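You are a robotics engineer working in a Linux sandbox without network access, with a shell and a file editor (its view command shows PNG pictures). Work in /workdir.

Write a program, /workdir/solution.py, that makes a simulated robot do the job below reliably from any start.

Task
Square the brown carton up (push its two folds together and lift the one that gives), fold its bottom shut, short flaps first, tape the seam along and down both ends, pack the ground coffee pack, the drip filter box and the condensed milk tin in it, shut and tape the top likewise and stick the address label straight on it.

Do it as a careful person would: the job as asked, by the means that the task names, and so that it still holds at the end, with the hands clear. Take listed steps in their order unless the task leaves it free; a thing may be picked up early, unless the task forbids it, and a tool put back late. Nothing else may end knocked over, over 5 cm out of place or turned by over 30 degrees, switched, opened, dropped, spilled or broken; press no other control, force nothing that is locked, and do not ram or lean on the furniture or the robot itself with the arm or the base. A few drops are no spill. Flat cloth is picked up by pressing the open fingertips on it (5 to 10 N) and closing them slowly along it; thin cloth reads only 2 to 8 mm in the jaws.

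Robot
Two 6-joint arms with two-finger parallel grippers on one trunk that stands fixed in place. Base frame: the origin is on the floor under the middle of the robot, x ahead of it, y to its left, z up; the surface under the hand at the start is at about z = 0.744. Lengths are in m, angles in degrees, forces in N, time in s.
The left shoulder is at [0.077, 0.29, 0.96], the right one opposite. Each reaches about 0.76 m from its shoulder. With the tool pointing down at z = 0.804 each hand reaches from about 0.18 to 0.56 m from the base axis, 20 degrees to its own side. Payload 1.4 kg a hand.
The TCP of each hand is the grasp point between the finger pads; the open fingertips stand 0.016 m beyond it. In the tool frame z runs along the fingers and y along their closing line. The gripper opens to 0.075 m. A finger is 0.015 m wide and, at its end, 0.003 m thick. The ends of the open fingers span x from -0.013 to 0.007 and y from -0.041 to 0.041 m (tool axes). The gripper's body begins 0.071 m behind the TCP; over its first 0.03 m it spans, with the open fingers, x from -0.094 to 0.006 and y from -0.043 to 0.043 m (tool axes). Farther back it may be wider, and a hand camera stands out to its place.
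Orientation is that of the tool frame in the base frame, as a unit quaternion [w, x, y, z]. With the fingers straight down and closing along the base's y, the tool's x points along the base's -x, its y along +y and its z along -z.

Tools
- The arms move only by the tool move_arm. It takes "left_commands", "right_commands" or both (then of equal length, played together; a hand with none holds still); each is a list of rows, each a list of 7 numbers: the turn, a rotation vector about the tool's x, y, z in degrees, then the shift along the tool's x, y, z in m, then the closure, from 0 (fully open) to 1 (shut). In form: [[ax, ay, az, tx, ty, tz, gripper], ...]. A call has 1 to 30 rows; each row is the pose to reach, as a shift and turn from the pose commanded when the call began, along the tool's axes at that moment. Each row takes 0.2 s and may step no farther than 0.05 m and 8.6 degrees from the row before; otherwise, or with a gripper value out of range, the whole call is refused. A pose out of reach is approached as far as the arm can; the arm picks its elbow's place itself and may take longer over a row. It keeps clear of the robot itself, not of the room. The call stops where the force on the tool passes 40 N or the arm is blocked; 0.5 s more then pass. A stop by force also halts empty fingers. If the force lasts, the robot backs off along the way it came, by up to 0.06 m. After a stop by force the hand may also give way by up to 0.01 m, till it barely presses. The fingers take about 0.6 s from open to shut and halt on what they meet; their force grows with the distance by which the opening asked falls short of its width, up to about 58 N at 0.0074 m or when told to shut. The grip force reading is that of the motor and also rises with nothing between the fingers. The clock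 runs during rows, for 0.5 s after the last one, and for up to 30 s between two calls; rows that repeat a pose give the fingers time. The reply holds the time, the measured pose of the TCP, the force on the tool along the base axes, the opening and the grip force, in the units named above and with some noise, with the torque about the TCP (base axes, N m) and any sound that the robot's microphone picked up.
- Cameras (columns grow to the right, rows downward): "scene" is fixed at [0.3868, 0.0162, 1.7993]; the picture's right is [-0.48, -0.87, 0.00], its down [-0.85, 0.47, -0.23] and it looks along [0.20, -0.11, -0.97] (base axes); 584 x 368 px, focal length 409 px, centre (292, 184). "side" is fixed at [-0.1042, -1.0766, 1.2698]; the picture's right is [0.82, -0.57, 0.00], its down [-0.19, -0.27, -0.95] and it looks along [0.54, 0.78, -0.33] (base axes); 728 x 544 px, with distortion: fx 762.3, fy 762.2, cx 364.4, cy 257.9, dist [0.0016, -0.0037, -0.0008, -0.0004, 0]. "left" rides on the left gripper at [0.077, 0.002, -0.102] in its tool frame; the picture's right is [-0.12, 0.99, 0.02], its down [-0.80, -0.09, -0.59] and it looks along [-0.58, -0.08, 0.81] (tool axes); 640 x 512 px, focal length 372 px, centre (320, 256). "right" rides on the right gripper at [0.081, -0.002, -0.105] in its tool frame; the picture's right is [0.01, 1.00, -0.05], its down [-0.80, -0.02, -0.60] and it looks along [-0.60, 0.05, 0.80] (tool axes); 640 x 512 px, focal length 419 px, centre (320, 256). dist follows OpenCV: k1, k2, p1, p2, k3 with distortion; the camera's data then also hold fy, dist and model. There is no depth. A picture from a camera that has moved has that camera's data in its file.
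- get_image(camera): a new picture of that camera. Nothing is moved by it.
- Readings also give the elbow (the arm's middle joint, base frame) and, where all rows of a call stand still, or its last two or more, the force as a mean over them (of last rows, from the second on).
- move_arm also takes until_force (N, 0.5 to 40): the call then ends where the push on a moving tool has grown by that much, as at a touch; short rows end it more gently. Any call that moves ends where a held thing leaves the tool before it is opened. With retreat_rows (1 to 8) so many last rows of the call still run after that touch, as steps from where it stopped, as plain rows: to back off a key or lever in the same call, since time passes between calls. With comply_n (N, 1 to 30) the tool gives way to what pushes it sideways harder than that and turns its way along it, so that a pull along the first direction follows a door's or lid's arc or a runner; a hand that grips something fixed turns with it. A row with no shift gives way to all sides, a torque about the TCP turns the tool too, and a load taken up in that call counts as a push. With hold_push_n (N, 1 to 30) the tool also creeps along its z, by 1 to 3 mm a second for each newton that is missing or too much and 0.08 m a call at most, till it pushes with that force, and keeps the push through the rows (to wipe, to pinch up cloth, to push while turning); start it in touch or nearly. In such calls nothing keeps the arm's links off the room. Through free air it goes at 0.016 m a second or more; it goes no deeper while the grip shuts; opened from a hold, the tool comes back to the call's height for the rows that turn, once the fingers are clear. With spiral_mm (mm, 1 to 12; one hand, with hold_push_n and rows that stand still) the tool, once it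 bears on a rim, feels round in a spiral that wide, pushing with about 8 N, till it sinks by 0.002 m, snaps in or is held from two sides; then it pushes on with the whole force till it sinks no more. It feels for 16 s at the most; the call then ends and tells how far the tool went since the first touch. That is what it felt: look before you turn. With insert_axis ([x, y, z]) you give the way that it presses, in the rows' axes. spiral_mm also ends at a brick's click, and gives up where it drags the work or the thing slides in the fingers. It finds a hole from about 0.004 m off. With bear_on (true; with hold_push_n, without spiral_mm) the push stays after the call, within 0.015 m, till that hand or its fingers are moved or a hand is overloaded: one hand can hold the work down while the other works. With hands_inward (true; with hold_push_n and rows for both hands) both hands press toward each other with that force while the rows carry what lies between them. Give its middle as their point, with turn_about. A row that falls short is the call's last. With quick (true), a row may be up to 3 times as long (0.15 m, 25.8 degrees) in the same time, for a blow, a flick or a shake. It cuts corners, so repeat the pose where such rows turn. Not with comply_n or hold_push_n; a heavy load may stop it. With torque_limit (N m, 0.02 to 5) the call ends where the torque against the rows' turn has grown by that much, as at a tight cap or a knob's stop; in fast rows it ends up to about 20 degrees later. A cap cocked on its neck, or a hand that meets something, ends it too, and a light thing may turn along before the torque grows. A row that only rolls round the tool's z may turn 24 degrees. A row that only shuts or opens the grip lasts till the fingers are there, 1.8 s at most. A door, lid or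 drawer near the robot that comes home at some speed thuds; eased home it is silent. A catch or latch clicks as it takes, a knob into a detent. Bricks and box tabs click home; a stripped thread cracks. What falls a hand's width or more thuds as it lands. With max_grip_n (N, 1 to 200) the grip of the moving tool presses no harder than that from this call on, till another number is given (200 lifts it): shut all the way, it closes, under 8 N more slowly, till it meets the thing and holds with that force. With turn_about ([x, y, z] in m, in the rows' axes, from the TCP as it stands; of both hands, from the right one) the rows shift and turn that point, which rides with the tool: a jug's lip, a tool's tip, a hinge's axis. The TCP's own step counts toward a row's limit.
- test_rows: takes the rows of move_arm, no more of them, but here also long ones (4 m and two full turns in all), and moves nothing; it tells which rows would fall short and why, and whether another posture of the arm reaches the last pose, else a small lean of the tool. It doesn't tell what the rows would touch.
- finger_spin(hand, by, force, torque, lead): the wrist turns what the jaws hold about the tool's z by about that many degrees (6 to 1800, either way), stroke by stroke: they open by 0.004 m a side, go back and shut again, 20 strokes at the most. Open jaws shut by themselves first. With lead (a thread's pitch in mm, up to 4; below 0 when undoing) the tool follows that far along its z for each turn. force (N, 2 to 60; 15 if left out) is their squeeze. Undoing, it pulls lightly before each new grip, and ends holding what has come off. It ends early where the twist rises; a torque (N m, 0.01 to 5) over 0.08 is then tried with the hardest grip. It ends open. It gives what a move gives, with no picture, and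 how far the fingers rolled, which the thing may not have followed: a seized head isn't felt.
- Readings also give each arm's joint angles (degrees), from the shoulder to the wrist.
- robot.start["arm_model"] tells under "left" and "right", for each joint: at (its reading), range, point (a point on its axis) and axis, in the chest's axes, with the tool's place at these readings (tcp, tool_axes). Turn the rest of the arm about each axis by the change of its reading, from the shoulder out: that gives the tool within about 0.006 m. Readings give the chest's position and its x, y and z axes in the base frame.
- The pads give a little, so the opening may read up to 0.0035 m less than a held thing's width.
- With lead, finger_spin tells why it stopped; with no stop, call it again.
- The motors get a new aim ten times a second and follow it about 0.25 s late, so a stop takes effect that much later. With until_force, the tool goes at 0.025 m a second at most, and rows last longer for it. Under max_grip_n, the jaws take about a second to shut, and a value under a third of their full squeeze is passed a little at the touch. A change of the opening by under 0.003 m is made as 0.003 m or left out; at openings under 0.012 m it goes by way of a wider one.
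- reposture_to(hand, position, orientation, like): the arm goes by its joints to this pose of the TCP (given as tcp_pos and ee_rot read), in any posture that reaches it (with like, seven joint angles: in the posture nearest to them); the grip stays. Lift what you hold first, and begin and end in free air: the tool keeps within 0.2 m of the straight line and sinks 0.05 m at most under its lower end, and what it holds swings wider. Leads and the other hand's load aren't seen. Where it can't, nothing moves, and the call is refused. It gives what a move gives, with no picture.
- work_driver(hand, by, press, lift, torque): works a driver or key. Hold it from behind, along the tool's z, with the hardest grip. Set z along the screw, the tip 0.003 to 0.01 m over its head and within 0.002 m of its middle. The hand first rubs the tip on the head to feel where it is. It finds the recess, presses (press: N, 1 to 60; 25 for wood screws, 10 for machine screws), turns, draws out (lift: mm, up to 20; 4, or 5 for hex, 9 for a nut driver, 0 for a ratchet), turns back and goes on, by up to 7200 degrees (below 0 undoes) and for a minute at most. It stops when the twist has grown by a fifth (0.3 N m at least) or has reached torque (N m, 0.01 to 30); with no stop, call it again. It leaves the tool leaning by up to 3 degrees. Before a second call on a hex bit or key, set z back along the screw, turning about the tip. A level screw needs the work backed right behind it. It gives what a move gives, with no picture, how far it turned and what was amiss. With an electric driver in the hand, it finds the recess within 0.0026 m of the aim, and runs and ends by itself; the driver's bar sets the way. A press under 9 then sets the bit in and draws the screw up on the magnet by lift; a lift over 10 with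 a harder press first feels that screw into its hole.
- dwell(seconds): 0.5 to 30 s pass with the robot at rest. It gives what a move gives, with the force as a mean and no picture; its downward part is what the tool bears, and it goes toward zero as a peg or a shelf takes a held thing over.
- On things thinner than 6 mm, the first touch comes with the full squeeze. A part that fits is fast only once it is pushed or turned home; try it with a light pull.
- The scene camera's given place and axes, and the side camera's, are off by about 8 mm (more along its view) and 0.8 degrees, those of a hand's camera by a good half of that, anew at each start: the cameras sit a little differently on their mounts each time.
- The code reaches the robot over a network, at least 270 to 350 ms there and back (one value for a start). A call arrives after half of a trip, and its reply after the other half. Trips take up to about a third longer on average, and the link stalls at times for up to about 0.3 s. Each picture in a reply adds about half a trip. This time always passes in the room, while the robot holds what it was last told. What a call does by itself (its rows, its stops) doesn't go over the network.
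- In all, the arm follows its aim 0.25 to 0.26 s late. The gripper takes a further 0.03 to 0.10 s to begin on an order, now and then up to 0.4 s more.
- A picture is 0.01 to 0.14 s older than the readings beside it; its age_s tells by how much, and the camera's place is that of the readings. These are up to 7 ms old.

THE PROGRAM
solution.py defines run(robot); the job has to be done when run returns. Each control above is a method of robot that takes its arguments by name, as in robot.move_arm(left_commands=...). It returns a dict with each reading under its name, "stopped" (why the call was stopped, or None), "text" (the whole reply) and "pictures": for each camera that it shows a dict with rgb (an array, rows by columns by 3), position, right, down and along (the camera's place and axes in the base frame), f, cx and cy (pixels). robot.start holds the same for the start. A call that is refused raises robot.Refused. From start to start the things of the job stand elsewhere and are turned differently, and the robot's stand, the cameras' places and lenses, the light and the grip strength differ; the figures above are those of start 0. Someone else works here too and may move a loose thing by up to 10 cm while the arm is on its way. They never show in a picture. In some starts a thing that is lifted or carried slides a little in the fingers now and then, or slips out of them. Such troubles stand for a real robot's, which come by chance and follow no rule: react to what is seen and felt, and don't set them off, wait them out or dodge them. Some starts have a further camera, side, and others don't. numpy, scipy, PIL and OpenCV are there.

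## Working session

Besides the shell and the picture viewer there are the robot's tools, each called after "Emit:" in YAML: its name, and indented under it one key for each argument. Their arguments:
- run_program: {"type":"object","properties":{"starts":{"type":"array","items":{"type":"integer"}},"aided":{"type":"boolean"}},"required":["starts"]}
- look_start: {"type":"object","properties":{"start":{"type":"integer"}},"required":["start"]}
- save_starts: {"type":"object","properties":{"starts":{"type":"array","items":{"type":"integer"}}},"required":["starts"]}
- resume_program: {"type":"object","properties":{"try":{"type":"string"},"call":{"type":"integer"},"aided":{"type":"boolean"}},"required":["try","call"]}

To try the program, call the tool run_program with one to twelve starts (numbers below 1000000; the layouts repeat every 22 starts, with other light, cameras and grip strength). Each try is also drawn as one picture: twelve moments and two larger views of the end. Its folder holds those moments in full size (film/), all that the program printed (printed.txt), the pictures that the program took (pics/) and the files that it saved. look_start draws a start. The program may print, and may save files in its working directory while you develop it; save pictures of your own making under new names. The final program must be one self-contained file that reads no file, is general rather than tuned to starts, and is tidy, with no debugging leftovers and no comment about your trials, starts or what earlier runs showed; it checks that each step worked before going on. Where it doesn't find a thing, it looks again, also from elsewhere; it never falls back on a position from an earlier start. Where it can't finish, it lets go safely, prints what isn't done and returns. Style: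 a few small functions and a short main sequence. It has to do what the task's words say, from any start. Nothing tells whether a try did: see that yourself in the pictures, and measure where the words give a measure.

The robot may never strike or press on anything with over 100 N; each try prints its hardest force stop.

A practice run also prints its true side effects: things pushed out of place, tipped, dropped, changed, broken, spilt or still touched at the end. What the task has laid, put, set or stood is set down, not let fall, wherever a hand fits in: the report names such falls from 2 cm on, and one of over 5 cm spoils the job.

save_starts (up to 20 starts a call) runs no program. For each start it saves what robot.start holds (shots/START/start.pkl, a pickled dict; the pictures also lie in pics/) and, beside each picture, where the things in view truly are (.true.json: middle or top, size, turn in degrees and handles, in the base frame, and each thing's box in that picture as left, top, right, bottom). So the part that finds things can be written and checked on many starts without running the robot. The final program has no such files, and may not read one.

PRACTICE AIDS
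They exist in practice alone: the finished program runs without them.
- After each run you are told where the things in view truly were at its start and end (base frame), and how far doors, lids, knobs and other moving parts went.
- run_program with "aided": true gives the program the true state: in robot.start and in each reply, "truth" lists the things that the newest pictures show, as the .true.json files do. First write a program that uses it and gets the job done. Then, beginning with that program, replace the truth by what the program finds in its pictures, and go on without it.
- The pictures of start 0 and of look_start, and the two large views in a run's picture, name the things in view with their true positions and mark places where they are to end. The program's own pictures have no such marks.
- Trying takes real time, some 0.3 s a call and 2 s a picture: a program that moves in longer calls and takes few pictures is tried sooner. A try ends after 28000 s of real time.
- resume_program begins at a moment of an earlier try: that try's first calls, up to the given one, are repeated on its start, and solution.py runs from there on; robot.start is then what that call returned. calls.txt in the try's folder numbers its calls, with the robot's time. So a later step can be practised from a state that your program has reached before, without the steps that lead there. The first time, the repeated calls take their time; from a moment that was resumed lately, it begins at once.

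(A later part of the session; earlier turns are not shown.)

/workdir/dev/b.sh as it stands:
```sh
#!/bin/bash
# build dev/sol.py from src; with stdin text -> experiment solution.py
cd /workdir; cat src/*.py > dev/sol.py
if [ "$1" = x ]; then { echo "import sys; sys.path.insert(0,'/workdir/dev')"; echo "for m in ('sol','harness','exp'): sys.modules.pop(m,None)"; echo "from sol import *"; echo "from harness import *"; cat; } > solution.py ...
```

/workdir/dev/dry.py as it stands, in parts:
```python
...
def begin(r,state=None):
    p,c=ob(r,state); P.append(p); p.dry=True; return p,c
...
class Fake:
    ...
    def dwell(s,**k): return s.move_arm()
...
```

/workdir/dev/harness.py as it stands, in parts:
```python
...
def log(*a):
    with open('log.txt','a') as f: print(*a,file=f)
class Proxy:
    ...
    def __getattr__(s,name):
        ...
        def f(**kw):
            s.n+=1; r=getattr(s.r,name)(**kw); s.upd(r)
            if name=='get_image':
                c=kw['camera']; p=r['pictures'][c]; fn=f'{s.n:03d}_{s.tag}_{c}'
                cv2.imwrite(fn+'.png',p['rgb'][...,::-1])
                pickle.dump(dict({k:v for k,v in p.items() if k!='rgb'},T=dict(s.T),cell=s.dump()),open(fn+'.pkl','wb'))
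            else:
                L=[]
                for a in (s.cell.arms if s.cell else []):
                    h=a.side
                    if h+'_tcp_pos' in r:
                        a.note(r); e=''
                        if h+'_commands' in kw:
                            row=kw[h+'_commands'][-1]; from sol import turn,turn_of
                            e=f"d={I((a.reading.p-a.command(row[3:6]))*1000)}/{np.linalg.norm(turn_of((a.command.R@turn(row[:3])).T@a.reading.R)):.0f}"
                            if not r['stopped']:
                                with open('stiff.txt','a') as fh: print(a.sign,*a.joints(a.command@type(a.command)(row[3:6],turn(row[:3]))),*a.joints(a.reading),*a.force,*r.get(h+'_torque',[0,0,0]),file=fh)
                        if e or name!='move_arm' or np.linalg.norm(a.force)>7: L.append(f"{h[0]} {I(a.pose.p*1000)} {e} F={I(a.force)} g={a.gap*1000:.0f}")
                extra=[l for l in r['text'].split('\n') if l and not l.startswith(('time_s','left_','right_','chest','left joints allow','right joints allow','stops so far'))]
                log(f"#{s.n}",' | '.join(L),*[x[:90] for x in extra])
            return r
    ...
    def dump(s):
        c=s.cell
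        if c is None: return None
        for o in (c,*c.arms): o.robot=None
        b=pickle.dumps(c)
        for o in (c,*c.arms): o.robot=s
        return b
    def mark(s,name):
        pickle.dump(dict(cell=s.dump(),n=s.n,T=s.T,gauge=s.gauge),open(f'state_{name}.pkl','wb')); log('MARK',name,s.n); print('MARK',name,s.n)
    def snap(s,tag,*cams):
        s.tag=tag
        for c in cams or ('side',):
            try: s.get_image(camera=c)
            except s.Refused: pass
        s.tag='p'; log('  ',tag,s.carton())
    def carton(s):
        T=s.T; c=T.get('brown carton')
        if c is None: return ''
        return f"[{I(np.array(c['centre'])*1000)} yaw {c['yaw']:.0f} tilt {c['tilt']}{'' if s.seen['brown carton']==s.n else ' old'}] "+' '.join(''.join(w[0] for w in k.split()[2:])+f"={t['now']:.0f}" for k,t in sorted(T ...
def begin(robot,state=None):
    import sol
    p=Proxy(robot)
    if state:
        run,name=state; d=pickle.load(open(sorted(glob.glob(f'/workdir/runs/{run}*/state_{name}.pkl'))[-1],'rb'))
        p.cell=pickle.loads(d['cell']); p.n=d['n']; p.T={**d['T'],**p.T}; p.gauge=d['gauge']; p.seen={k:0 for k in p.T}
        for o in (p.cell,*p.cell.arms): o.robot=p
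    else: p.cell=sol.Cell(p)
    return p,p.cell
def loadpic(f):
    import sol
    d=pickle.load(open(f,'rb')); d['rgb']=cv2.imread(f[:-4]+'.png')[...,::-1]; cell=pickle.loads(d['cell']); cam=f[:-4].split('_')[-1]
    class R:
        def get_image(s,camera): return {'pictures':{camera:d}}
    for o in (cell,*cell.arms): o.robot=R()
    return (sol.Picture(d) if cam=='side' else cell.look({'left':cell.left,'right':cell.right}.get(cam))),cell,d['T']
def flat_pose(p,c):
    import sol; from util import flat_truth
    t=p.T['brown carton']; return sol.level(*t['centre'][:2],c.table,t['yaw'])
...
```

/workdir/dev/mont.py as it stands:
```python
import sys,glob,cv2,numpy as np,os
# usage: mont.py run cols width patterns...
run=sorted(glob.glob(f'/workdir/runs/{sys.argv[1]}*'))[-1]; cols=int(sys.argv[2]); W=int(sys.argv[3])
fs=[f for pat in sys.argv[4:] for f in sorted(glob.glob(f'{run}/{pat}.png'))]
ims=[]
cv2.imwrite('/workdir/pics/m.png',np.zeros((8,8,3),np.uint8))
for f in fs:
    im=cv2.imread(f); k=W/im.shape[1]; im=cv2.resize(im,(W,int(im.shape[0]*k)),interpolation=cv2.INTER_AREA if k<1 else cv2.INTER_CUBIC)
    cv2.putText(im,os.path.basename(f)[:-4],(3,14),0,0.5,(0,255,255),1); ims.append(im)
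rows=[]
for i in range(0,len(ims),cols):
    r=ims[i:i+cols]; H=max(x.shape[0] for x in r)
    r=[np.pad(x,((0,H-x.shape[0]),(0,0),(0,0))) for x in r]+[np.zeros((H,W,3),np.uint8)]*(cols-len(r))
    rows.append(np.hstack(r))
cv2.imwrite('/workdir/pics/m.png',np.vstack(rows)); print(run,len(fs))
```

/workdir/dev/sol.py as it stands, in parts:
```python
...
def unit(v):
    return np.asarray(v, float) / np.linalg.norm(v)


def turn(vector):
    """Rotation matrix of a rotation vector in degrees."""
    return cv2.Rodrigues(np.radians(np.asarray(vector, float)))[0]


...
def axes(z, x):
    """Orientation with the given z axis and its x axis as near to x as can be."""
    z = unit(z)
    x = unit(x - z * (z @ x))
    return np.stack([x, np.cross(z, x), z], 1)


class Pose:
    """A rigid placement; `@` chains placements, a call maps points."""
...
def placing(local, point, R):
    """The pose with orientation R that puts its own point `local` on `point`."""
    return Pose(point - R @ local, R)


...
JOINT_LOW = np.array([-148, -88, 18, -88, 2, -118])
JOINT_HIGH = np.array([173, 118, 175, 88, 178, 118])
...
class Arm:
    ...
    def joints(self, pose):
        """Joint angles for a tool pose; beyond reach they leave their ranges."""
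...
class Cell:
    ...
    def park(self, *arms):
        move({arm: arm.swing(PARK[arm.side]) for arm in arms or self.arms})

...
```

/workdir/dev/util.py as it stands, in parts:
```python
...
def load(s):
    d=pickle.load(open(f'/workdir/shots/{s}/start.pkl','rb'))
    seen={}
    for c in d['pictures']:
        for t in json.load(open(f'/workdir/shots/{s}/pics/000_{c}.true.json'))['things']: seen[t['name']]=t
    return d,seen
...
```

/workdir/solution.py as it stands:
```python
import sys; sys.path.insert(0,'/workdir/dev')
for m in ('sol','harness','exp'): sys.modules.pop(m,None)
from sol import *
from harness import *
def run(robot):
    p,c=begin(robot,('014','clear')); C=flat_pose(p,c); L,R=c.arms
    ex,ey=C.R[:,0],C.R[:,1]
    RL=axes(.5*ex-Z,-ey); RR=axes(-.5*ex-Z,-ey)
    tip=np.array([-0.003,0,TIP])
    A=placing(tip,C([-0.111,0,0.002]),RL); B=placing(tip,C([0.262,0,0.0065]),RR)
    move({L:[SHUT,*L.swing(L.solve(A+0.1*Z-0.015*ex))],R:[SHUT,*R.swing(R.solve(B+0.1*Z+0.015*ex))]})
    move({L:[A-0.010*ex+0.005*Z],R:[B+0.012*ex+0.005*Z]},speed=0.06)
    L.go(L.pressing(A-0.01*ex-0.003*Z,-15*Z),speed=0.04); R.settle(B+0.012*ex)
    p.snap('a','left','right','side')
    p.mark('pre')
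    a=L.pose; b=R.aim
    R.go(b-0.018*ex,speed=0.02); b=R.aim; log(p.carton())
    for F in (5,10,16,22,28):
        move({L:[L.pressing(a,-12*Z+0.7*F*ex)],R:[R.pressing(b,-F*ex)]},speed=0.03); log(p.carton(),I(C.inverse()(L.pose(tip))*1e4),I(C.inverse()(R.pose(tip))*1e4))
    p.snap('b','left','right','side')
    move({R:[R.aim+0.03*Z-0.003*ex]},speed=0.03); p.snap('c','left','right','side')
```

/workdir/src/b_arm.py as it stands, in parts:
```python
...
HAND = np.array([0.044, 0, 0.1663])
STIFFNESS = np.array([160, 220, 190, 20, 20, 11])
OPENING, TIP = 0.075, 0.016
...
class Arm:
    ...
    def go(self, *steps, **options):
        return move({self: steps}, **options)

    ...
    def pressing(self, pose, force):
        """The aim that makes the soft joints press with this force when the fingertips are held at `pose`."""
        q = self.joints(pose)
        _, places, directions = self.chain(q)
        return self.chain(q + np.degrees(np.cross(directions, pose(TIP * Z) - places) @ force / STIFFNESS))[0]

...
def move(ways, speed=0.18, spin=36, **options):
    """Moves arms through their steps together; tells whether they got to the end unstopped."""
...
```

Emit:
resume_program:
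  try: "014_start3"
  call: 63
  aided: true

```text
start 3: the program ran to its end; ended at 144 s after 21 calls; force stops 0; side effects: parcel phin broken; parcel is still touched; parcel right is still touched; parcel back is still touched; picture: runs/015_start3/film.png
truly, at the start (base frame, m): brown carton middle [0.365, -0.091, 0.751], turned -83.0 degrees; ground coffee pack middle [0.311, 0.262, 0.77], turned -73.0 degrees; brown carton inside top [0.32, -0.096, 0.827], turned -83.0 degrees; drip filter box middle [0.309, 0.133, 0.784], turned -24.0 degrees; condensed milk tin middle [0.382, 0.287, 0.777], turned -39.0 degrees; address label middle [0.615, 0.224, 0.824], turned -56.0 degrees; brown carton left bottom flap middle [0.276, -0.066, 0.757], turned to 0.0 degrees (shut 90.0, open 0.0); brown carton front bottom flap middle [0.276, -0.102, 0.751], turned to 0.0 degrees (shut 90.0, open 0.0); brown carton left wall middle [0.36, -0.056, 0.757], turned to 2.0 degrees (shut 90.0, open 0.0); brown carton left top flap middle [0.445, -0.046, 0.757], turned to 0.0 degrees (shut 90.0, open 0.0); brown carton back bottom flap middle [0.295, -0.251, 0.76], turned to 0.0 degrees (shut 90.0, open 0.0); brown carton front top flap middle [0.453, -0.08, 0.751], turned to 0.0 degrees (shut 90.0, open 0.0); brown carton back wall middle [0.383, -0.24, 0.76], turned to 178.0 degrees (shut 90.0, open 0.0); brown carton right bottom flap middle [0.303, -0.285, 0.753], turned to -0.0 degrees (shut 90.0, open 0.0); brown carton right wall middle [0.387, -0.275, 0.753], turned to 2.0 degrees (shut 90.0, open 0.0); brown carton back top flap middle [0.471, -0.229, 0.76], turned to 0.0 degrees (shut 90.0, open 0.0)
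truly, at the end (base frame, m): brown carton middle [0.36, -0.016, 0.751], turned -87.0 degrees; ground coffee pack middle [0.311, 0.262, 0.77], turned -73.0 degrees; brown carton inside top [0.315, -0.018, 0.827], turned -87.0 degrees; drip filter box middle [0.487, 0.308, 0.784], turned 1.0 degrees; condensed milk tin middle [0.382, 0.287, 0.777], turned -39.0 degrees; address label middle [0.615, 0.224, 0.824], turned -56.0 degrees; brown carton left wall middle [0.358, 0.021, 0.77], turned to 12.1 degrees (shut 90.0, open 0.0); brown carton right wall middle [0.369, -0.199, 0.766], turned to 12.1 degrees (shut 90.0, open 0.0); brown carton left bottom flap middle [0.273, 0.017, 0.77], turned to 0.0 degrees (shut 90.0, open 0.0); brown carton right bottom flap middle [0.285, -0.203, 0.766], turned to -0.0 degrees (shut 90.0, open 0.0); brown carton back wall middle [0.368, -0.162, 0.786], turned to 167.9 degrees (shut 90.0, open 0.0); brown carton left top flap middle [0.443, 0.026, 0.77], turned to 0.0 degrees (shut 90.0, open 0.0); brown carton front bottom flap middle [0.271, -0.02, 0.751], turned to 0.1 degrees (shut 90.0, open 0.0); brown carton back bottom flap middle [0.279, -0.167, 0.786], turned to 0.0 degrees (shut 90.0, open 0.0); brown carton back top flap middle [0.456, -0.157, 0.786], turned to 0.0 degrees (shut 90.0, open 0.0); brown carton front top flap middle [0.448, -0.011, 0.751], turned to 0.0 degrees (shut 90.0, open 0.0)
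truly, parts that move: brown carton left bottom flap turns from 90 (shut) to 0 (open) degrees: 0 at the start, 0 to 0 on the way, 0 at the end; brown carton front bottom flap turns from 90 (shut) to 0 (open) degrees: 0 at the start, 0 to 0.1 on the way, 0.1 at the end; brown carton left wall turns from 90 (shut) to 0 (open) degrees: 2 at the start, 2 to 12.1 on the way, 12.1 at the end; brown carton left top flap turns from 90 (shut) to 0 (open) degrees: 0 at the start, 0 to 0 on the way, 0 at the end; brown carton back bottom flap turns from 90 (shut) to 0 (open) degrees: 0 at the start, 0 to 0 on the way, 0 at the end; brown carton front top flap turns from 90 (shut) to 0 (open) degrees: 0 at the start, 0 to 0 on the way, 0 at the end; brown carton back wall turns from 90 (shut) to 0 (open) degrees: 178 at the start, 167.9 to 178 on the way, 167.9 at the end; brown carton right bottom flap turns from 90 (shut) to 0 (open) degrees: -0 at the start, -0 to -0 on the way, -0 at the end
MARK pre 71
```

```bash
cd /workdir; cat runs/015*/log.txt; python3 dev/mont.py 015 3 440 '*_b_*' '*_c_*'
```

```text
#64 l 348,104,863 d=-3,5,1/1 F=-1,0,0 g=0 | r 374,-319,865 d=2,-2,-1/2 F=-3,0,0 g=0
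#65 l 350,97,767 d=-1,2,0/1 F=0,0,1 g=0 | r 371,-315,772 d=-2,-1,2/1 F=0,1,2 g=0
#66 l 345,101,754 d=0,-8,11/3 F=1,5,22 g=0
#67 l 345,101,754  F=1,5,22 g=0 | r 372,-315,767 d=-1,-1,1/1 F=-1,-1,2 g=0
#68 l 345,101,754  F=1,5,22 g=0 | r 372,-314,765 d=-2,-2,0/1 F=-3,1,1 g=0
   a [361,-33,751 yaw -87 tilt 0] lw=2
MARK pre 71
#72 l 345,101,754  F=0,6,21 g=0 | r 371,-297,763 d=-2,-2,-2/1 F=4,-2,-3 g=0
[361,-27,751 yaw -87 tilt 0] lw=2
#73 l 345,100,754 d=1,-4,9/2 F=0,8,22 g=0 | r 371,-288,765 d=2,-4,-3/1 F=3,-1,-1 g=0
[360,-19,751 yaw -87 tilt 0] lw=2 -1270,-65,-55 2480,-2,57
#74 l 345,99,754 d=-1,2,5/1 F=-1,12,23 g=0 | r 371,-284,767 d=4,-10,-6/3 F=0,-4,-1 g=0
[360,-16,751 yaw -87 tilt 0] lw=2 -1257,-65,-54 2434,-3,74
#75 l 345,98,754 d=-2,10,1/2 F=1,16,23 g=0 | r 370,-282,766 d=7,-20,-11/7 F=-1,-12,0 g=0
[360,-16,751 yaw -87 tilt 0] lw=2 -1247,-62,-52 2418,-12,67
#76 l 345,97,755 d=-4,18,-4/5 F=4,18,22 g=0 | r 370,-281,766 d=11,-31,-16/10 F=5,-16,1 g=0
[360,-16,751 yaw -87 tilt 0] lw=2 -1241,-61,-46 2404,-12,71
#77 l 346,96,755 d=-5,26,-9/7 F=4,21,21 g=0 | r 370,-280,766 d=14,-41,-22/14 F=-1,-20,4 g=0
[360,-15,751 yaw -87 tilt 0] lw=2 -1231,-56,-43 2392,-15,67
   b [360,-15,751 yaw -87 tilt 0] lw=2
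#81 l 346,96,755  F=5,22,21 g=0 | r 369,-277,793 d=14,-41,-25/14 F=3,-19,0 g=0
   c [360,-16,751 yaw -87 tilt 0] lw=12
/workdir/runs/015_start3 6
```

View /workdir/pics/m.png

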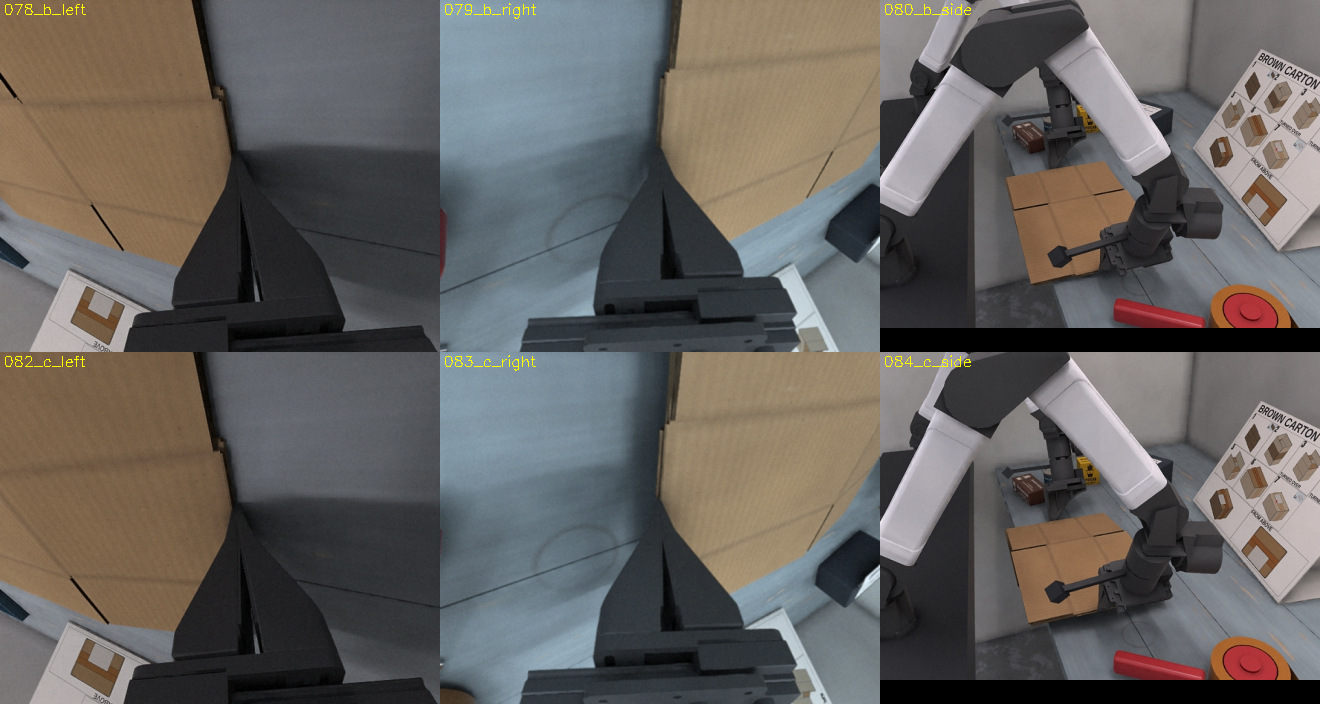

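```bash
cd /workdir; sed -i 's/STIFFNESS = np.array(\[160, 220, 190, 20, 20, 11\])/STIFFNESS = np.array([160, 220, 190, 17, 15, 10])/' src/b_arm.py
dev/b.sh x <<'E'
def run(robot):
    p,c=begin(robot,('015','pre')); C=flat_pose(p,c); L,R=c.arms
    ex,ey=C.R[:,0],C.R[:,1]
    tip=np.array([-0.003,0,TIP])
    a=L.pose; b=R.aim
    R.go(b-0.03*ex,speed=0.02); b=R.aim
    move({L:[L.pressing(a,-8*Z+6*ex)],R:[R.pressing(b,-12*ex)]},speed=0.03); log(p.carton())
    C=flat_pose(p,c)
    def at(th,r,F):
        t=np.radians(th); P=C([0.11+r*np.cos(t)+0.005*np.sin(t),0,0.0037+r*np.sin(t)-0.003*np.cos(t)])
        return R.pressing(placing(tip,P,b.R),F*unit(C([-0.11,0,0])-P))
    for th,r,F in ((12,.154,12),(25,.153,7),(40,.151,4),(55,.148,2),(70,.144,0),(85,.14,0)):
        move({L:[L.pressing(a,-8*Z+F/2*ex)],R:[at(th,r,F)]},speed=0.05); log(th,p.carton())
    p.snap('b'); p.mark('85')
    for th in (75,65,50,30):
        R.go(at(th,.135,0),speed=0.05); log(th,p.carton())
    p.snap('c','side','scene')
E
python3 dev/dry.py
```

```text
MARK 85 80
dry ok 86
```

Emit:
resume_program:
  try: "015_start3"
  call: 71
  aided: true

```text
start 3: the program ran to its end; ended at 154 s after 15 calls; force stops 0; side effects: parcel phin broken; parcel is still touched; parcel right is still touched; parcel back is still touched; picture: runs/016_start3/film.png
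truly, at the start (base frame, m): brown carton middle [0.365, -0.091, 0.751], turned -83.0 degrees; ground coffee pack middle [0.311, 0.262, 0.77], turned -73.0 degrees; brown carton inside top [0.32, -0.096, 0.827], turned -83.0 degrees; drip filter box middle [0.309, 0.133, 0.784], turned -24.0 degrees; condensed milk tin middle [0.382, 0.287, 0.777], turned -39.0 degrees; address label middle [0.615, 0.224, 0.824], turned -56.0 degrees; brown carton left bottom flap middle [0.276, -0.066, 0.757], turned to 0.0 degrees (shut 90.0, open 0.0); brown carton front bottom flap middle [0.276, -0.102, 0.751], turned to 0.0 degrees (shut 90.0, open 0.0); brown carton left wall middle [0.36, -0.056, 0.757], turned to 2.0 degrees (shut 90.0, open 0.0); brown carton left top flap middle [0.445, -0.046, 0.757], turned to 0.0 degrees (shut 90.0, open 0.0); brown carton back bottom flap middle [0.295, -0.251, 0.76], turned to 0.0 degrees (shut 90.0, open 0.0); brown carton front top flap middle [0.453, -0.08, 0.751], turned to 0.0 degrees (shut 90.0, open 0.0); brown carton back wall middle [0.383, -0.24, 0.76], turned to 178.0 degrees (shut 90.0, open 0.0); brown carton right bottom flap middle [0.303, -0.285, 0.753], turned to -0.0 degrees (shut 90.0, open 0.0); brown carton right wall middle [0.387, -0.275, 0.753], turned to 2.0 degrees (shut 90.0, open 0.0); brown carton back top flap middle [0.471, -0.229, 0.76], turned to 0.0 degrees (shut 90.0, open 0.0)
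truly, at the end (base frame, m): brown carton middle [0.361, -0.014, 0.751], turned -87.0 degrees; ground coffee pack middle [0.311, 0.262, 0.77], turned -73.0 degrees; brown carton inside top [0.316, -0.017, 0.827], turned -87.0 degrees; drip filter box middle [0.487, 0.308, 0.784], turned 1.0 degrees; condensed milk tin middle [0.382, 0.287, 0.777], turned -39.0 degrees; address label middle [0.615, 0.224, 0.824], turned -56.0 degrees; brown carton left wall middle [0.358, 0.028, 0.785], turned to 24.0 degrees (shut 90.0, open 0.0); brown carton right wall middle [0.371, -0.193, 0.781], turned to 24.0 degrees (shut 90.0, open 0.0); brown carton left bottom flap middle [0.274, 0.023, 0.785], turned to 0.0 degrees (shut 90.0, open 0.0); brown carton back wall middle [0.369, -0.151, 0.816], turned to 156.0 degrees (shut 90.0, open 0.0); brown carton right bottom flap middle [0.286, -0.198, 0.781], turned to -0.0 degrees (shut 90.0, open 0.0); brown carton left top flap middle [0.443, 0.033, 0.785], turned to 0.0 degrees (shut 90.0, open 0.0); brown carton right top flap middle [0.456, -0.188, 0.781], turned to -0.0 degrees (shut 90.0, open 0.0); brown carton front bottom flap middle [0.272, -0.019, 0.751], turned to 0.1 degrees (shut 90.0, open 0.0); brown carton back bottom flap middle [0.28, -0.156, 0.816], turned to 0.0 degrees (shut 90.0, open 0.0); brown carton back top flap middle [0.457, -0.146, 0.816], turned to 0.0 degrees (shut 90.0, open 0.0)
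truly, parts that move: brown carton left bottom flap turns from 90 (shut) to 0 (open) degrees: 0 at the start, 0 to 0 on the way, 0 at the end; brown carton front bottom flap turns from 90 (shut) to 0 (open) degrees: 0 at the start, 0 to 0.1 on the way, 0.1 at the end; brown carton left wall turns from 90 (shut) to 0 (open) degrees: 2 at the start, 2 to 75.8 on the way, 24 at the end; brown carton left top flap turns from 90 (shut) to 0 (open) degrees: 0 at the start, 0 to 0 on the way, 0 at the end; brown carton back bottom flap turns from 90 (shut) to 0 (open) degrees: 0 at the start, 0 to 0 on the way, 0 at the end; brown carton front top flap turns from 90 (shut) to 0 (open) degrees: 0 at the start, 0 to 0 on the way, 0 at the end; brown carton back wall turns from 90 (shut) to 0 (open) degrees: 178 at the start, 104.2 to 178 on the way, 156 at the end; brown carton right bottom flap turns from 90 (shut) to 0 (open) degrees: -0 at the start, -0 to -0 on the way, -0 at the end
MARK 85 80
```

```bash
cd /workdir; cat runs/016*/log.txt; python3 dev/mont.py 016 3 500 '*_b_*' '*_c_*'
```

```text
#72 l 345,101,754  F=0,6,21 g=0 | r 370,-286,763 d=-2,-3,-2/1 F=3,-1,-2 g=0
#73 l 345,99,755 d=-2,5,3/1 F=3,10,17 g=0 | r 371,-281,763 d=7,-28,-13/9 F=3,-14,2 g=0
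[361,-15,751 yaw -87 tilt 0] lw=2
#74 l 345,99,755 d=-2,5,3/1 F=4,10,18 g=0 | r 373,-281,787 d=7,-26,-16/9 F=1,-10,-2 g=0
12 [361,-15,757 yaw -87 tilt 4] lw=2
#75 l 345,100,755 d=-1,-1,5/1 F=-1,9,18 g=0 | r 377,-277,818 d=9,-20,-12/7 F=2,-10,-1 g=0
25 [363,-14,767 yaw -86 tilt 8] lw=2
#76 l 346,101,754 d=1,-3,7/2 F=2,6,18 g=0 | r 378,-269,849 d=10,-26,-11/8 F=3,-14,1 g=0
40 [363,-12,776 yaw -86 tilt 13] lw=2
#77 l 345,101,754 d=1,-6,8/3 F=3,6,17 g=0 | r 380,-260,868 d=12,-42,-14/13 F=2,-20,4 g=0
55 [363,-11,781 yaw -85 tilt 16] lw=2
#78 l 345,102,755 d=2,-8,10/3 F=2,5,17 g=0 | r 378,-251,882 d=12,-65,-15/20 F=3,-28,6 g=0
70 [363,-9,785 yaw -86 tilt 18] lw=2
#79 l 346,101,756 d=2,-9,11/4 F=-1,3,6 g=0 | r 374,-253,886 d=11,-104,-15/28 F=1,-2,1 g=0 stopped in row 4 (right hand): the arm was blocked; the commanded pose is now the measured
85 [361,-11,781 yaw -86 tilt 16] lw=9
   b [361,-11,782 yaw -86 tilt 16] lw=8
MARK 85 80
#81 l 346,101,756  F=0,4,7 g=0 | r 367,-189,897 d=1,-17,5/4 F=3,-14,28 g=0
75 [361,-16,751 yaw -87 tilt 0] lw=68
#82 r 368,-177,903 d=1,17,18/7 F=3,-7,22 g=0
65 [361,-16,752 yaw -87 tilt 0] lw=76
#83 l 346,101,756  F=0,4,7 g=0 | r 368,-222,877 d=-1,1,13/2 F=4,-19,26 g=0
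50 [361,-15,751 yaw -87 tilt 0] lw=54
#84 l 346,101,756  F=1,4,7 g=0 | r 372,-266,822 d=2,-15,-6/5 F=0,-12,6 g=0
30 [361,-14,751 yaw -87 tilt 0] lw=24
   c [361,-14,751 yaw -87 tilt 0] lw=24
/workdir/runs/016_start3 3
```

View /workdir/pics/m.png

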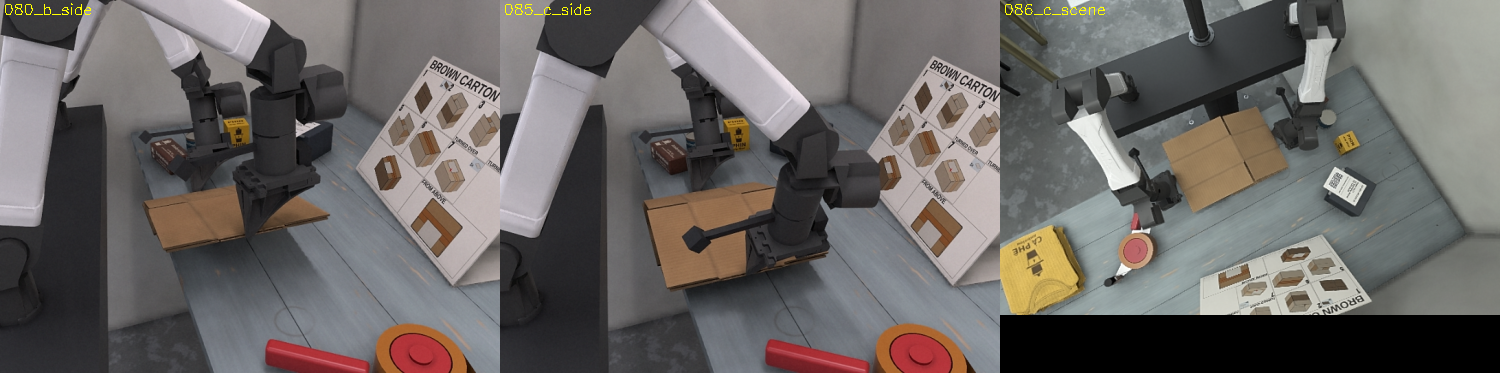

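```bash
cd /workdir; python3 - <<'E'
s=open('dev/harness.py').read()
s=s.replace("            s.n+=1; r=getattr","            s.save(s.n); s.n+=1; r=getattr")
s=s.replace("""    def mark(s,name):
        pickle.dump(dict(cell=s.dump(),n=s.n,T=s.T,gauge=s.gauge),open(f'state_{name}.pkl','wb')); log('MARK',name,s.n); print('MARK',name,s.n)""","""    def save(s,name):
        os.makedirs('st',exist_ok=True); pickle.dump(dict(cell=s.dump(),n=s.n,T=s.T,gauge=s.gauge),open(f'st/state_{name}.pkl','wb'))
    def mark(s,name): s.save(name); s.save(s.n); log('MARK',name,s.n)""")
s=s.replace("sorted(glob.glob(f'/workdir/runs/{run}*/state_{name}.pkl'))","sorted(glob.glob(f'/workdir/runs/{run}*/**/state_{name}.pkl',recursive=True))")
open('dev/harness.py','w').write(s)
E
cat > dev/show.sh <<'E'
#!/bin/bash
# show.sh cols width pats : log + montage of the newest run
cd /workdir; r=$(ls runs | tail -1); echo $r; cat runs/$r/log.txt; [ -n "$1" ] && python3 dev/mont.py $r "$@" >/dev/null
E
chmod +x dev/show.sh
dev/b.sh x <<'E'
def run(robot):
    p,c=begin(robot,('015','pre')); C=flat_pose(p,c); L,R=c.arms
    ex,ey=C.R[:,0],C.R[:,1]
    tip=np.array([-0.003,0,TIP])
    a=L.pose; b=R.aim
    R.go(b-0.03*ex+0.003*Z,speed=0.02); b=R.aim
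    move({L:[L.pressing(a,-8*Z+15*ex)],R:[R.pressing(b,-20*ex)]},speed=0.03); log(p.carton())
    C=flat_pose(p,c)
    def at(th,r,F):
        t=np.radians(th); P=C([0.11+r*np.cos(t)+0.004,0,0.0037+r*np.sin(t)])
        return R.pressing(placing(tip,P,b.R),F*unit(C([-0.11,0,0])-P))
    for th,r,F in ((12,.15,22),(25,.15,15),(40,.15,6),(55,.149,2),(70,.149,0),(85,.149,0)):
        move({L:[L.pressing(a,-8*Z+F/2*ex)],R:[at(th,r,F)]},speed=0.05); log(th,p.carton())
    p.snap('b'); p.mark('85')
    for th,r in ((80,.156),(70,.16),(60,.165),(40,.18)):
        R.go(at(th,r,0),speed=0.05); log(th,p.carton())
    p.dwell(seconds=3); log(p.carton())
    p.snap('c','side','scene'); p.mark('end')
E
python3 dev/dry.py
```

```text
dry ok 87
```

Emit:
resume_program:
  try: "015_start3"
  call: 71
  aided: true

```text
start 3: the program ran to its end; ended at 157 s after 16 calls; force stops 0; side effects: parcel phin broken; the hand isn't clear of parcel; picture: runs/017_start3/film.png
truly, at the start (base frame, m): brown carton middle [0.365, -0.091, 0.751], turned -83.0 degrees; ground coffee pack middle [0.311, 0.262, 0.77], turned -73.0 degrees; brown carton inside top [0.32, -0.096, 0.827], turned -83.0 degrees; drip filter box middle [0.309, 0.133, 0.784], turned -24.0 degrees; condensed milk tin middle [0.382, 0.287, 0.777], turned -39.0 degrees; address label middle [0.615, 0.224, 0.824], turned -56.0 degrees; brown carton left bottom flap middle [0.276, -0.066, 0.757], turned to 0.0 degrees (shut 90.0, open 0.0); brown carton front bottom flap middle [0.276, -0.102, 0.751], turned to 0.0 degrees (shut 90.0, open 0.0); brown carton left wall middle [0.36, -0.056, 0.757], turned to 2.0 degrees (shut 90.0, open 0.0); brown carton left top flap middle [0.445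, -0.046, 0.757], turned to 0.0 degrees (shut 90.0, open 0.0); brown carton back bottom flap middle [0.295, -0.251, 0.76], turned to 0.0 degrees (shut 90.0, open 0.0); brown carton front top flap middle [0.453, -0.08, 0.751], turned to 0.0 degrees (shut 90.0, open 0.0); brown carton back wall middle [0.383, -0.24, 0.76], turned to 178.0 degrees (shut 90.0, open 0.0); brown carton right bottom flap middle [0.303, -0.285, 0.753], turned to -0.0 degrees (shut 90.0, open 0.0); brown carton right wall middle [0.387, -0.275, 0.753], turned to 2.0 degrees (shut 90.0, open 0.0); brown carton back top flap middle [0.471, -0.229, 0.76], turned to 0.0 degrees (shut 90.0, open 0.0)
truly, at the end (base frame, m): brown carton middle [0.361, -0.018, 0.751], turned -87.0 degrees; ground coffee pack middle [0.311, 0.262, 0.77], turned -73.0 degrees; brown carton inside top [0.316, -0.021, 0.827], turned -87.0 degrees; drip filter box middle [0.487, 0.308, 0.784], turned 1.0 degrees; condensed milk tin middle [0.382, 0.287, 0.777], turned -39.0 degrees; address label middle [0.615, 0.224, 0.824], turned -56.0 degrees; brown carton left wall middle [0.358, 0.028, 0.792], turned to 30.1 degrees (shut 90.0, open 0.0); brown carton left bottom flap middle [0.273, 0.023, 0.792], turned to 0.0 degrees (shut 90.0, open 0.0); brown carton right wall middle [0.371, -0.194, 0.789], turned to 30.1 degrees (shut 90.0, open 0.0); brown carton left top flap middle [0.443, 0.033, 0.792], turned to 0.0 degrees (shut 90.0, open 0.0); brown carton back wall middle [0.368, -0.148, 0.83], turned to 149.9 degrees (shut 90.0, open 0.0); brown carton front bottom flap middle [0.272, -0.023, 0.751], turned to 0.1 degrees (shut 90.0, open 0.0); brown carton right top flap middle [0.456, -0.189, 0.788], turned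 to -0.0 degrees (shut 90.0, open 0.0); brown carton right bottom flap middle [0.286, -0.199, 0.788], turned to -0.0 degrees (shut 90.0, open 0.0); brown carton front top flap middle [0.449, -0.013, 0.751], turned to 0.6 degrees (shut 90.0, open 0.0); brown carton back top flap middle [0.457, -0.142, 0.83], turned to 0.0 degrees (shut 90.0, open 0.0)
truly, parts that move: brown carton left bottom flap turns from 90 (shut) to 0 (open) degrees: 0 at the start, 0 to 0 on the way, 0 at the end; brown carton front bottom flap turns from 90 (shut) to 0 (open) degrees: 0 at the start, 0 to 0.1 on the way, 0.1 at the end; brown carton left wall turns from 90 (shut) to 0 (open) degrees: 2 at the start, 2 to 85.4 on the way, 30.1 at the end; brown carton left top flap turns from 90 (shut) to 0 (open) degrees: 0 at the start, 0 to 0 on the way, 0 at the end; brown carton back bottom flap turns from 90 (shut) to 0 (open) degrees: 0 at the start, 0 to 0 on the way, 0 at the end; brown carton front top flap turns from 90 (shut) to 0 (open) degrees: 0 at the start, 0 to 0.6 on the way, 0.6 at the end; brown carton back wall turns from 90 (shut) to 0 (open) degrees: 178 at the start, 94.6 to 178 on the way, 149.9 at the end; brown carton right bottom flap turns from 90 (shut) to 0 (open) degrees: -0 at the start, -0 to -0 on the way, -0 at the end
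```

```bash
cd /workdir; dev/show.sh 3 500 '*_b_*' '*_c_*'
```

```text
017_start3
#72 l 345,101,754  F=0,6,21 g=0 | r 370,-286,766 d=-2,-3,-2/1 F=3,-1,-2 g=0
#73 l 346,97,756 d=-4,24,-10/7 F=1,20,16 g=0 | r 373,-279,767 d=13,-44,-22/15 F=0,-20,2 g=0
[361,-15,751 yaw -86 tilt 0] lw=2
#74 l 346,98,755 d=-3,16,-4/4 F=-2,15,18 g=0 | r 376,-276,788 d=13,-45,-27/16 F=2,-20,1 g=0
12 [362,-15,751 yaw -86 tilt 0] lw=10
#75 l 346,99,755 d=-2,8,1/2 F=4,11,20 g=0 | r 376,-268,821 d=8,-30,-17/10 F=2,-12,1 g=0
25 [362,-15,751 yaw -86 tilt 0] lw=23
#76 l 345,100,755 d=0,-2,6/1 F=1,6,15 g=0 | r 374,-249,857 d=2,-11,-5/4 F=3,-4,-1 g=0
40 [362,-16,751 yaw -86 tilt 0] lw=39
#77 l 345,101,754 d=1,-6,8/3 F=2,6,18 g=0 | r 373,-224,882 d=1,-7,-4/2 F=1,-5,-1 g=0
55 [362,-16,751 yaw -86 tilt 0] lw=53
#78 l 345,101,754 d=2,-8,10/3 F=2,4,17 g=0 | r 371,-191,901 d=1,-4,-2/1 F=0,-3,1 g=0
70 [362,-17,751 yaw -86 tilt 0] lw=68
#79 l 345,101,754 d=2,-8,10/3 F=0,3,15 g=0 | r 368,-151,911 d=1,-2,0/0 F=2,-3,5 g=0
85 [361,-17,752 yaw -86 tilt 1] lw=85
   b [361,-17,752 yaw -86 tilt 1] lw=85
MARK 85 80
#81 l 345,101,754  F=1,4,17 g=0 | r 369,-162,915 d=1,1,-2/0 F=0,-1,-1 g=0
80 [360,-18,754 yaw -87 tilt 1] lw=79
#82 l 345,101,754  F=1,4,16 g=0 | r 372,-191,913 d=1,0,0/1 F=1,0,0 g=0
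70 [361,-17,757 yaw -86 tilt 3] lw=66
#83 l 345,101,754  F=1,3,16 g=0 | r 373,-219,907 d=1,-1,1/1 F=0,1,1 g=0
60 [361,-18,751 yaw -87 tilt 0] lw=30
#84 l 345,101,754  F=2,4,18 g=0 | r 376,-272,880 d=0,1,1/1 F=-4,0,0 g=0
40 [361,-18,751 yaw -87 tilt 0] lw=30
#85 l 345,101,754  F=1,3,15 g=0 | r 377,-273,879  F=-4,1,0 g=0
[361,-18,751 yaw -87 tilt 0] lw=30
   c [361,-18,751 yaw -87 tilt 0] lw=30
MARK end 87
```

View /workdir/pics/m.png

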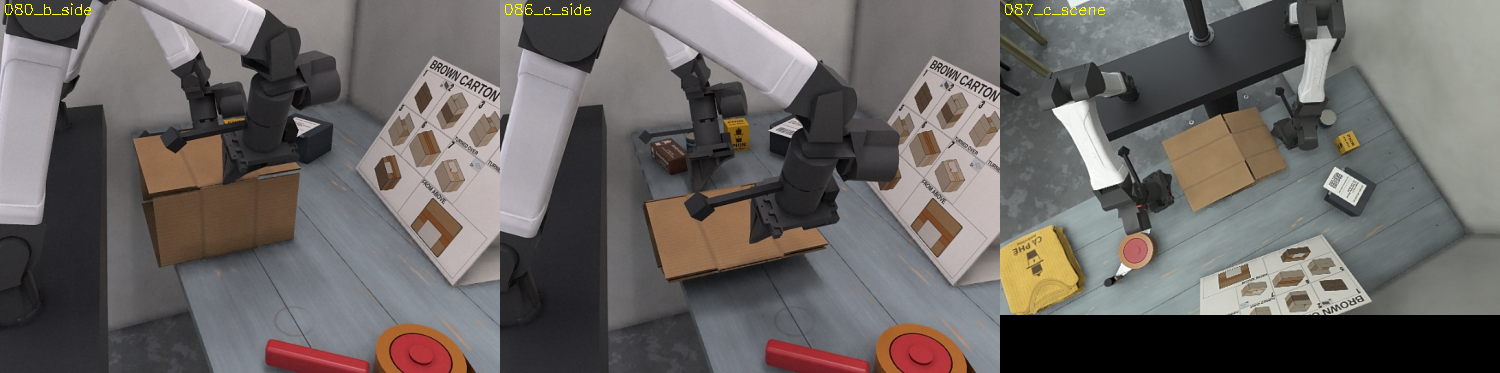

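```bash
cd /workdir; dev/b.sh x <<'E'
def run(robot):
    p,c=begin(robot,('017',80)); C=flat_pose(p,c); L,R=c.arms
    ex,ey=C.R[:,0],C.R[:,1]
    tip=np.array([-0.003,0,TIP]); b=R.aim
    def at(th,r,F=0):
        t=np.radians(th); P=C([0.11+r*np.cos(t)+0.004,0,0.0037+r*np.sin(t)])
        return R.pressing(placing(tip,P,b.R),-F*Z)
    R.go(at(88,.15,6),speed=0.03); L.go(L.aim+0.02*Z-0.03*ex,L.aim+0.15*Z-0.1*ex); c.park(L); log(p.carton())
    for top in (115,135,155):
        R.go(*[at(th,.15,3) for th in range(95,top+1,10)],speed=0.05); log(top,p.carton())
        if top==155: break
        R.go(*[at(th,.15,3) for th in range(top,85,-10)],speed=0.05); log(p.carton())
    p.snap('b')
    for th in (140,125,110,100,90): R.go(at(th,.15+(155-th)*0.00015),speed=0.04); log(th,p.carton())
    R.go(R.aim+0.03*Z); p.dwell(seconds=3); log(p.carton()); p.dwell(seconds=10)
    p.snap('c','side'); p.mark('end')
E
python3 dev/dry.py
```

```text
dry ok 98
```

Emit:
resume_program:
  try: "017_start3"
  call: 80
  aided: true

```text
start 3: the program ran to its end; ended at 194 s after 18 calls; force stops 0; side effects: parcel phin broken; picture: runs/018_start3/film.png
truly, at the start (base frame, m): brown carton middle [0.365, -0.091, 0.751], turned -83.0 degrees; ground coffee pack middle [0.311, 0.262, 0.77], turned -73.0 degrees; brown carton inside top [0.32, -0.096, 0.827], turned -83.0 degrees; drip filter box middle [0.309, 0.133, 0.784], turned -24.0 degrees; condensed milk tin middle [0.382, 0.287, 0.777], turned -39.0 degrees; address label middle [0.615, 0.224, 0.824], turned -56.0 degrees; brown carton left bottom flap middle [0.276, -0.066, 0.757], turned to 0.0 degrees (shut 90.0, open 0.0); brown carton front bottom flap middle [0.276, -0.102, 0.751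], turned to 0.0 degrees (shut 90.0, open 0.0); brown carton left wall middle [0.36, -0.056, 0.757], turned to 2.0 degrees (shut 90.0, open 0.0); brown carton left top flap middle [0.445, -0.046, 0.757], turned to 0.0 degrees (shut 90.0, open 0.0); brown carton back bottom flap middle [0.295, -0.251, 0.76], turned to 0.0 degrees (shut 90.0, open 0.0); brown carton front top flap middle [0.453, -0.08, 0.751], turned to 0.0 degrees (shut 90.0, open 0.0); brown carton back wall middle [0.383, -0.24, 0.76], turned to 178.0 degrees (shut 90.0, open 0.0); brown carton right bottom flap middle [0.303, -0.285, 0.753], turned to -0.0 degrees (shut 90.0, open 0.0); brown carton right wall middle [0.387, -0.275, 0.753], turned to 2.0 degrees (shut 90.0, open 0.0); brown carton back top flap middle [0.471, -0.229, 0.76], turned to 0.0 degrees (shut 90.0, open 0.0)
truly, at the end (base frame, m): brown carton middle [0.353, 0.104, 0.751], turned -86.0 degrees; ground coffee pack middle [0.31, 0.281, 0.77], turned -77.0 degrees; brown carton inside top [0.309, 0.101, 0.827], turned -86.0 degrees; drip filter box middle [0.487, 0.308, 0.784], turned 1.0 degrees; condensed milk tin middle [0.382, 0.287, 0.777], turned -39.0 degrees; address label middle [0.615, 0.224, 0.824], turned -56.0 degrees; brown carton right wall middle [0.363, -0.023, 0.826], turned to 78.3 degrees (shut 90.0, open 0.0); brown carton right bottom flap middle [0.278, -0.029, 0.825], turned to -0.0 degrees (shut 90.0, open 0.0); brown carton right top flap middle [0.448, -0.016, 0.825], turned to -0.0 degrees (shut 90.0, open 0.0); brown carton back wall middle [0.356, 0.074, 0.901], turned to 101.7 degrees (shut 90.0, open 0.0); brown carton back bottom flap middle [0.267, 0.067, 0.901], turned to 0.0 degrees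 (shut 90.0, open 0.0); brown carton back top flap middle [0.444, 0.081, 0.901], turned to 0.0 degrees (shut 90.0, open 0.0); brown carton left bottom flap middle [0.261, 0.194, 0.826], turned to 0.0 degrees (shut 90.0, open 0.0); brown carton left wall middle [0.346, 0.2, 0.826], turned to 78.3 degrees (shut 90.0, open 0.0); brown carton front bottom flap middle [0.265, 0.097, 0.751], turned to 0.1 degrees (shut 90.0, open 0.0); brown carton front top flap middle [0.442, 0.111, 0.751], turned to 0.0 degrees (shut 90.0, open 0.0)
truly, parts that move: brown carton left bottom flap turns from 90 (shut) to 0 (open) degrees: 0 at the start, 0 to 0 on the way, 0 at the end; brown carton front bottom flap turns from 90 (shut) to 0 (open) degrees: 0 at the start, 0 to 0.1 on the way, 0.1 at the end; brown carton left wall turns from 90 (shut) to 0 (open) degrees: 2 at the start, 2 to 135 on the way, 78.3 at the end; brown carton left top flap turns from 90 (shut) to 0 (open) degrees: 0 at the start, 0 to 0 on the way, 0 at the end; brown carton back bottom flap turns from 90 (shut) to 0 (open) degrees: 0 at the start, 0 to 0 on the way, 0 at the end; brown carton front top flap turns from 90 (shut) to 0 (open) degrees: 0 at the start, 0 to 0 on the way, 0 at the end; brown carton back wall turns from 90 (shut) to 0 (open) degrees: 178 at the start, 45 to 178 on the way, 101.7 at the end; brown carton right bottom flap turns from 90 (shut) to 0 (open) degrees: -0 at the start, -0 to -0 on the way, -0 at the end
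```

```bash
cd /workdir; dev/show.sh 3 500 '*_b_*' '*_c_*'
```

```text
018_start3
#81 l 345,101,755  F=0,4,16 g=0 | r 368,-146,911 d=0,3,5/2 F=3,-2,9 g=0
#82 l 342,210,893 d=6,1,-1/1 F=0,0,-2 g=0 | r 368,-146,911  F=3,-1,8 g=0
#83 l 244,292,1088 d=3,-3,0/1 F=0,-1,-2 g=0 | r 368,-145,911  F=2,-2,9 g=0
[361,-17,751 yaw -86 tilt 0] lw=87
#84 r 358,-75,900 d=-4,3,5/2 F=-2,-2,3 g=0
115 [361,-17,751 yaw -86 tilt 0] lw=114
#85 r 366,-121,912 d=1,7,3/2 F=3,1,4 g=0
[361,-17,751 yaw -86 tilt 0] lw=96
#86 r 355,-35,868 d=-4,1,3/2 F=-2,-2,4 g=0
135 [361,-17,751 yaw -86 tilt 0] lw=135
#87 r 368,-129,906 d=2,-1,-3/1 F=4,1,0 g=0
[362,-16,751 yaw -86 tilt 0] lw=94
#88 r 354,-9,824 d=-3,-3,2/1 F=0,-1,3 g=0
155 [353,88,751 yaw -86 tilt 0] lw=112
   b [353,92,751 yaw -86 tilt 0] lw=109
#90 r 360,-22,858 d=2,0,-3/1 F=2,1,-1 g=0
140 [353,104,751 yaw -86 tilt 0] lw=89
#91 r 362,-49,887 d=2,0,-3/1 F=1,1,-2 g=0
125 [353,104,751 yaw -86 tilt 0] lw=78
#92 r 364,-84,908 d=1,0,-3/1 F=0,0,-2 g=0
110 [353,104,751 yaw -86 tilt 0] lw=78
#93 r 366,-111,916 d=2,0,-3/1 F=1,1,-2 g=0
100 [353,104,751 yaw -86 tilt 0] lw=78
#94 r 368,-137,921 d=2,1,-2/1 F=3,1,-1 g=0
90 [353,104,751 yaw -86 tilt 0] lw=78
#95 r 370,-137,949 d=3,1,-4/1 F=0,1,-2 g=0
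#96 l 241,294,1088  F=0,-2,-1 g=0 | r 366,-138,950  F=0,0,-2 g=0
[353,104,751 yaw -86 tilt 0] lw=78
#97 l 241,294,1088  F=1,-2,-2 g=0 | r 366,-138,950  F=0,0,-1 g=0
   c [353,104,751 yaw -86 tilt 0] lw=78
MARK end 98
```

```bash
cd /workdir
cat > dev/s1.py <<'E'
import sys; sys.path.insert(0,'/workdir/dev')
from sol import *; from harness import *
import itertools
pic,c,T=loadpic('/workdir/runs/014_start3/084_c_side.pkl')
def marg(a,p): q=a.joints(p); return min((q-JOINT_LOW).min(),(JOINT_HIGH-q).min())
def grip(beta,u=-0.2,flip=1): b=np.radians(beta); return Pose([u,0.032,0],axes([np.sin(b),0,-np.cos(b)],-flip*X))
def gun(P,d,l): l=np.radians(l); u=-np.cos(l)*Z-np.sin(l)*d; v=-d*np.cos(l)+Z*np.sin(l); return Pose(P,np.stack([u,v,np.cross(u,v)],1))
def path(x,y,psi,l0,l1):
    d=turn(psi*Z)@X; out=[]
    for top in (0.74+0.181,0.74+0.108):
        O=np.array([x,y,top]); e=0.126
        out+=[gun(O-e*d-0.055*Z,d,l0),gun(O-e*d+0.0125*Z,d,l0),gun(O+0.0125*Z,d,(l0+l1)/2),gun(O+e*d+0.0125*Z,d,l1),gun(O+e*d-0.07*Z,d,l1),gun(O+e*d-0.07*Z,d,25)]
    return out
if __name__=='__main__':
  for a in (c.right,c.left):
   for beta in (-20,0,25,45):
    for x,y in ((0.38,-0.08),(0.45,-0.08),(0.42,-0.2)):
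        row=[]
        for psi in range(-180,180,20):
            row.append(max(min(marg(a,g@grip(beta,flip=f)) for g in path(x,y,psi,l0,55)) for l0 in (0,25) for f in (1,-1)))
        print(a.side[0],beta,x,y,' '.join(f'{p}:{m:.0f}' for p,m in zip(range(-180,180,20),row) if m>0))
E
python3 dev/s1.py
```

```text
r -20 0.38 -0.08 
r -20 0.45 -0.08 
r -20 0.42 -0.2 
r 0 0.38 -0.08 80:2 100:13 120:16
r 0 0.45 -0.08 100:23 120:18
r 0 0.42 -0.2 60:7 80:10 100:16
r 25 0.38 -0.08 120:16 140:24 160:15
r 25 0.45 -0.08 120:23 140:34 160:12
r 25 0.42 -0.2 100:15 120:22 140:16
r 45 0.38 -0.08 -180:11 140:15 160:26
r 45 0.45 -0.08 -180:2 140:26 160:32
r 45 0.42 -0.2 120:9 140:24 160:14
l -20 0.38 -0.08 
l -20 0.45 -0.08 
l -20 0.42 -0.2 20:4 40:7
l 0 0.38 -0.08 20:27 40:24 60:5
l 0 0.45 -0.08 40:33 60:16
l 0 0.42 -0.2 40:37 60:16 80:1
l 25 0.38 -0.08 40:26 60:39 80:19
l 25 0.45 -0.08 60:39 80:35
l 25 0.42 -0.2 
l 45 0.38 -0.08 60:29 80:16
l 45 0.45 -0.08 
l 45 0.42 -0.2 
```

```bash
cd /workdir; python3 - <<'E'
import pickle,glob
for f in sorted(glob.glob('/workdir/runs/*/**/state_*.pkl',recursive=True)):
    T=pickle.load(open(f,'rb'))['T']
    if 'red tape gun' in T: print(f,T['red tape gun']); break
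import sys; sys.path.insert(0,'dev')
from util import *
for s in range(22):
    d,T=load(s); t=T.get('red tape gun'); print(s,t and (t['centre'],t['yaw'],t['size'],t.get('handles')))
E
```

```text
/workdir/runs/007_start3/state_12.pkl {'name': 'red tape gun', 'centre': [0.5, -0.448, 0.778], 'size': [0.307, 0.125, 0.058], 'yaw': -31.0, 'tilt': 0, 'foot_top_z': [0.749, 0.807], 'handles': [[0.411, -0.414, 0.778]]}
0 None
1 None
2 None
3 None
4 None
5 ([0.196, -0.513, 0.777], -16.0, [0.307, 0.125, 0.058], [[0.102, -0.504, 0.777]])
6 None
7 None
8 None
9 None
10 None
11 ([0.515, -0.49, 0.761], -43.0, [0.307, 0.125, 0.058], [[0.434, -0.44, 0.761]])
12 ([0.214, -0.468, 0.766], 16.0, [0.307, 0.125, 0.058], [[0.129, -0.51, 0.766]])
13 None
14 None
15 None
16 None
17 None
18 None
19 None
20 None
21 None
```

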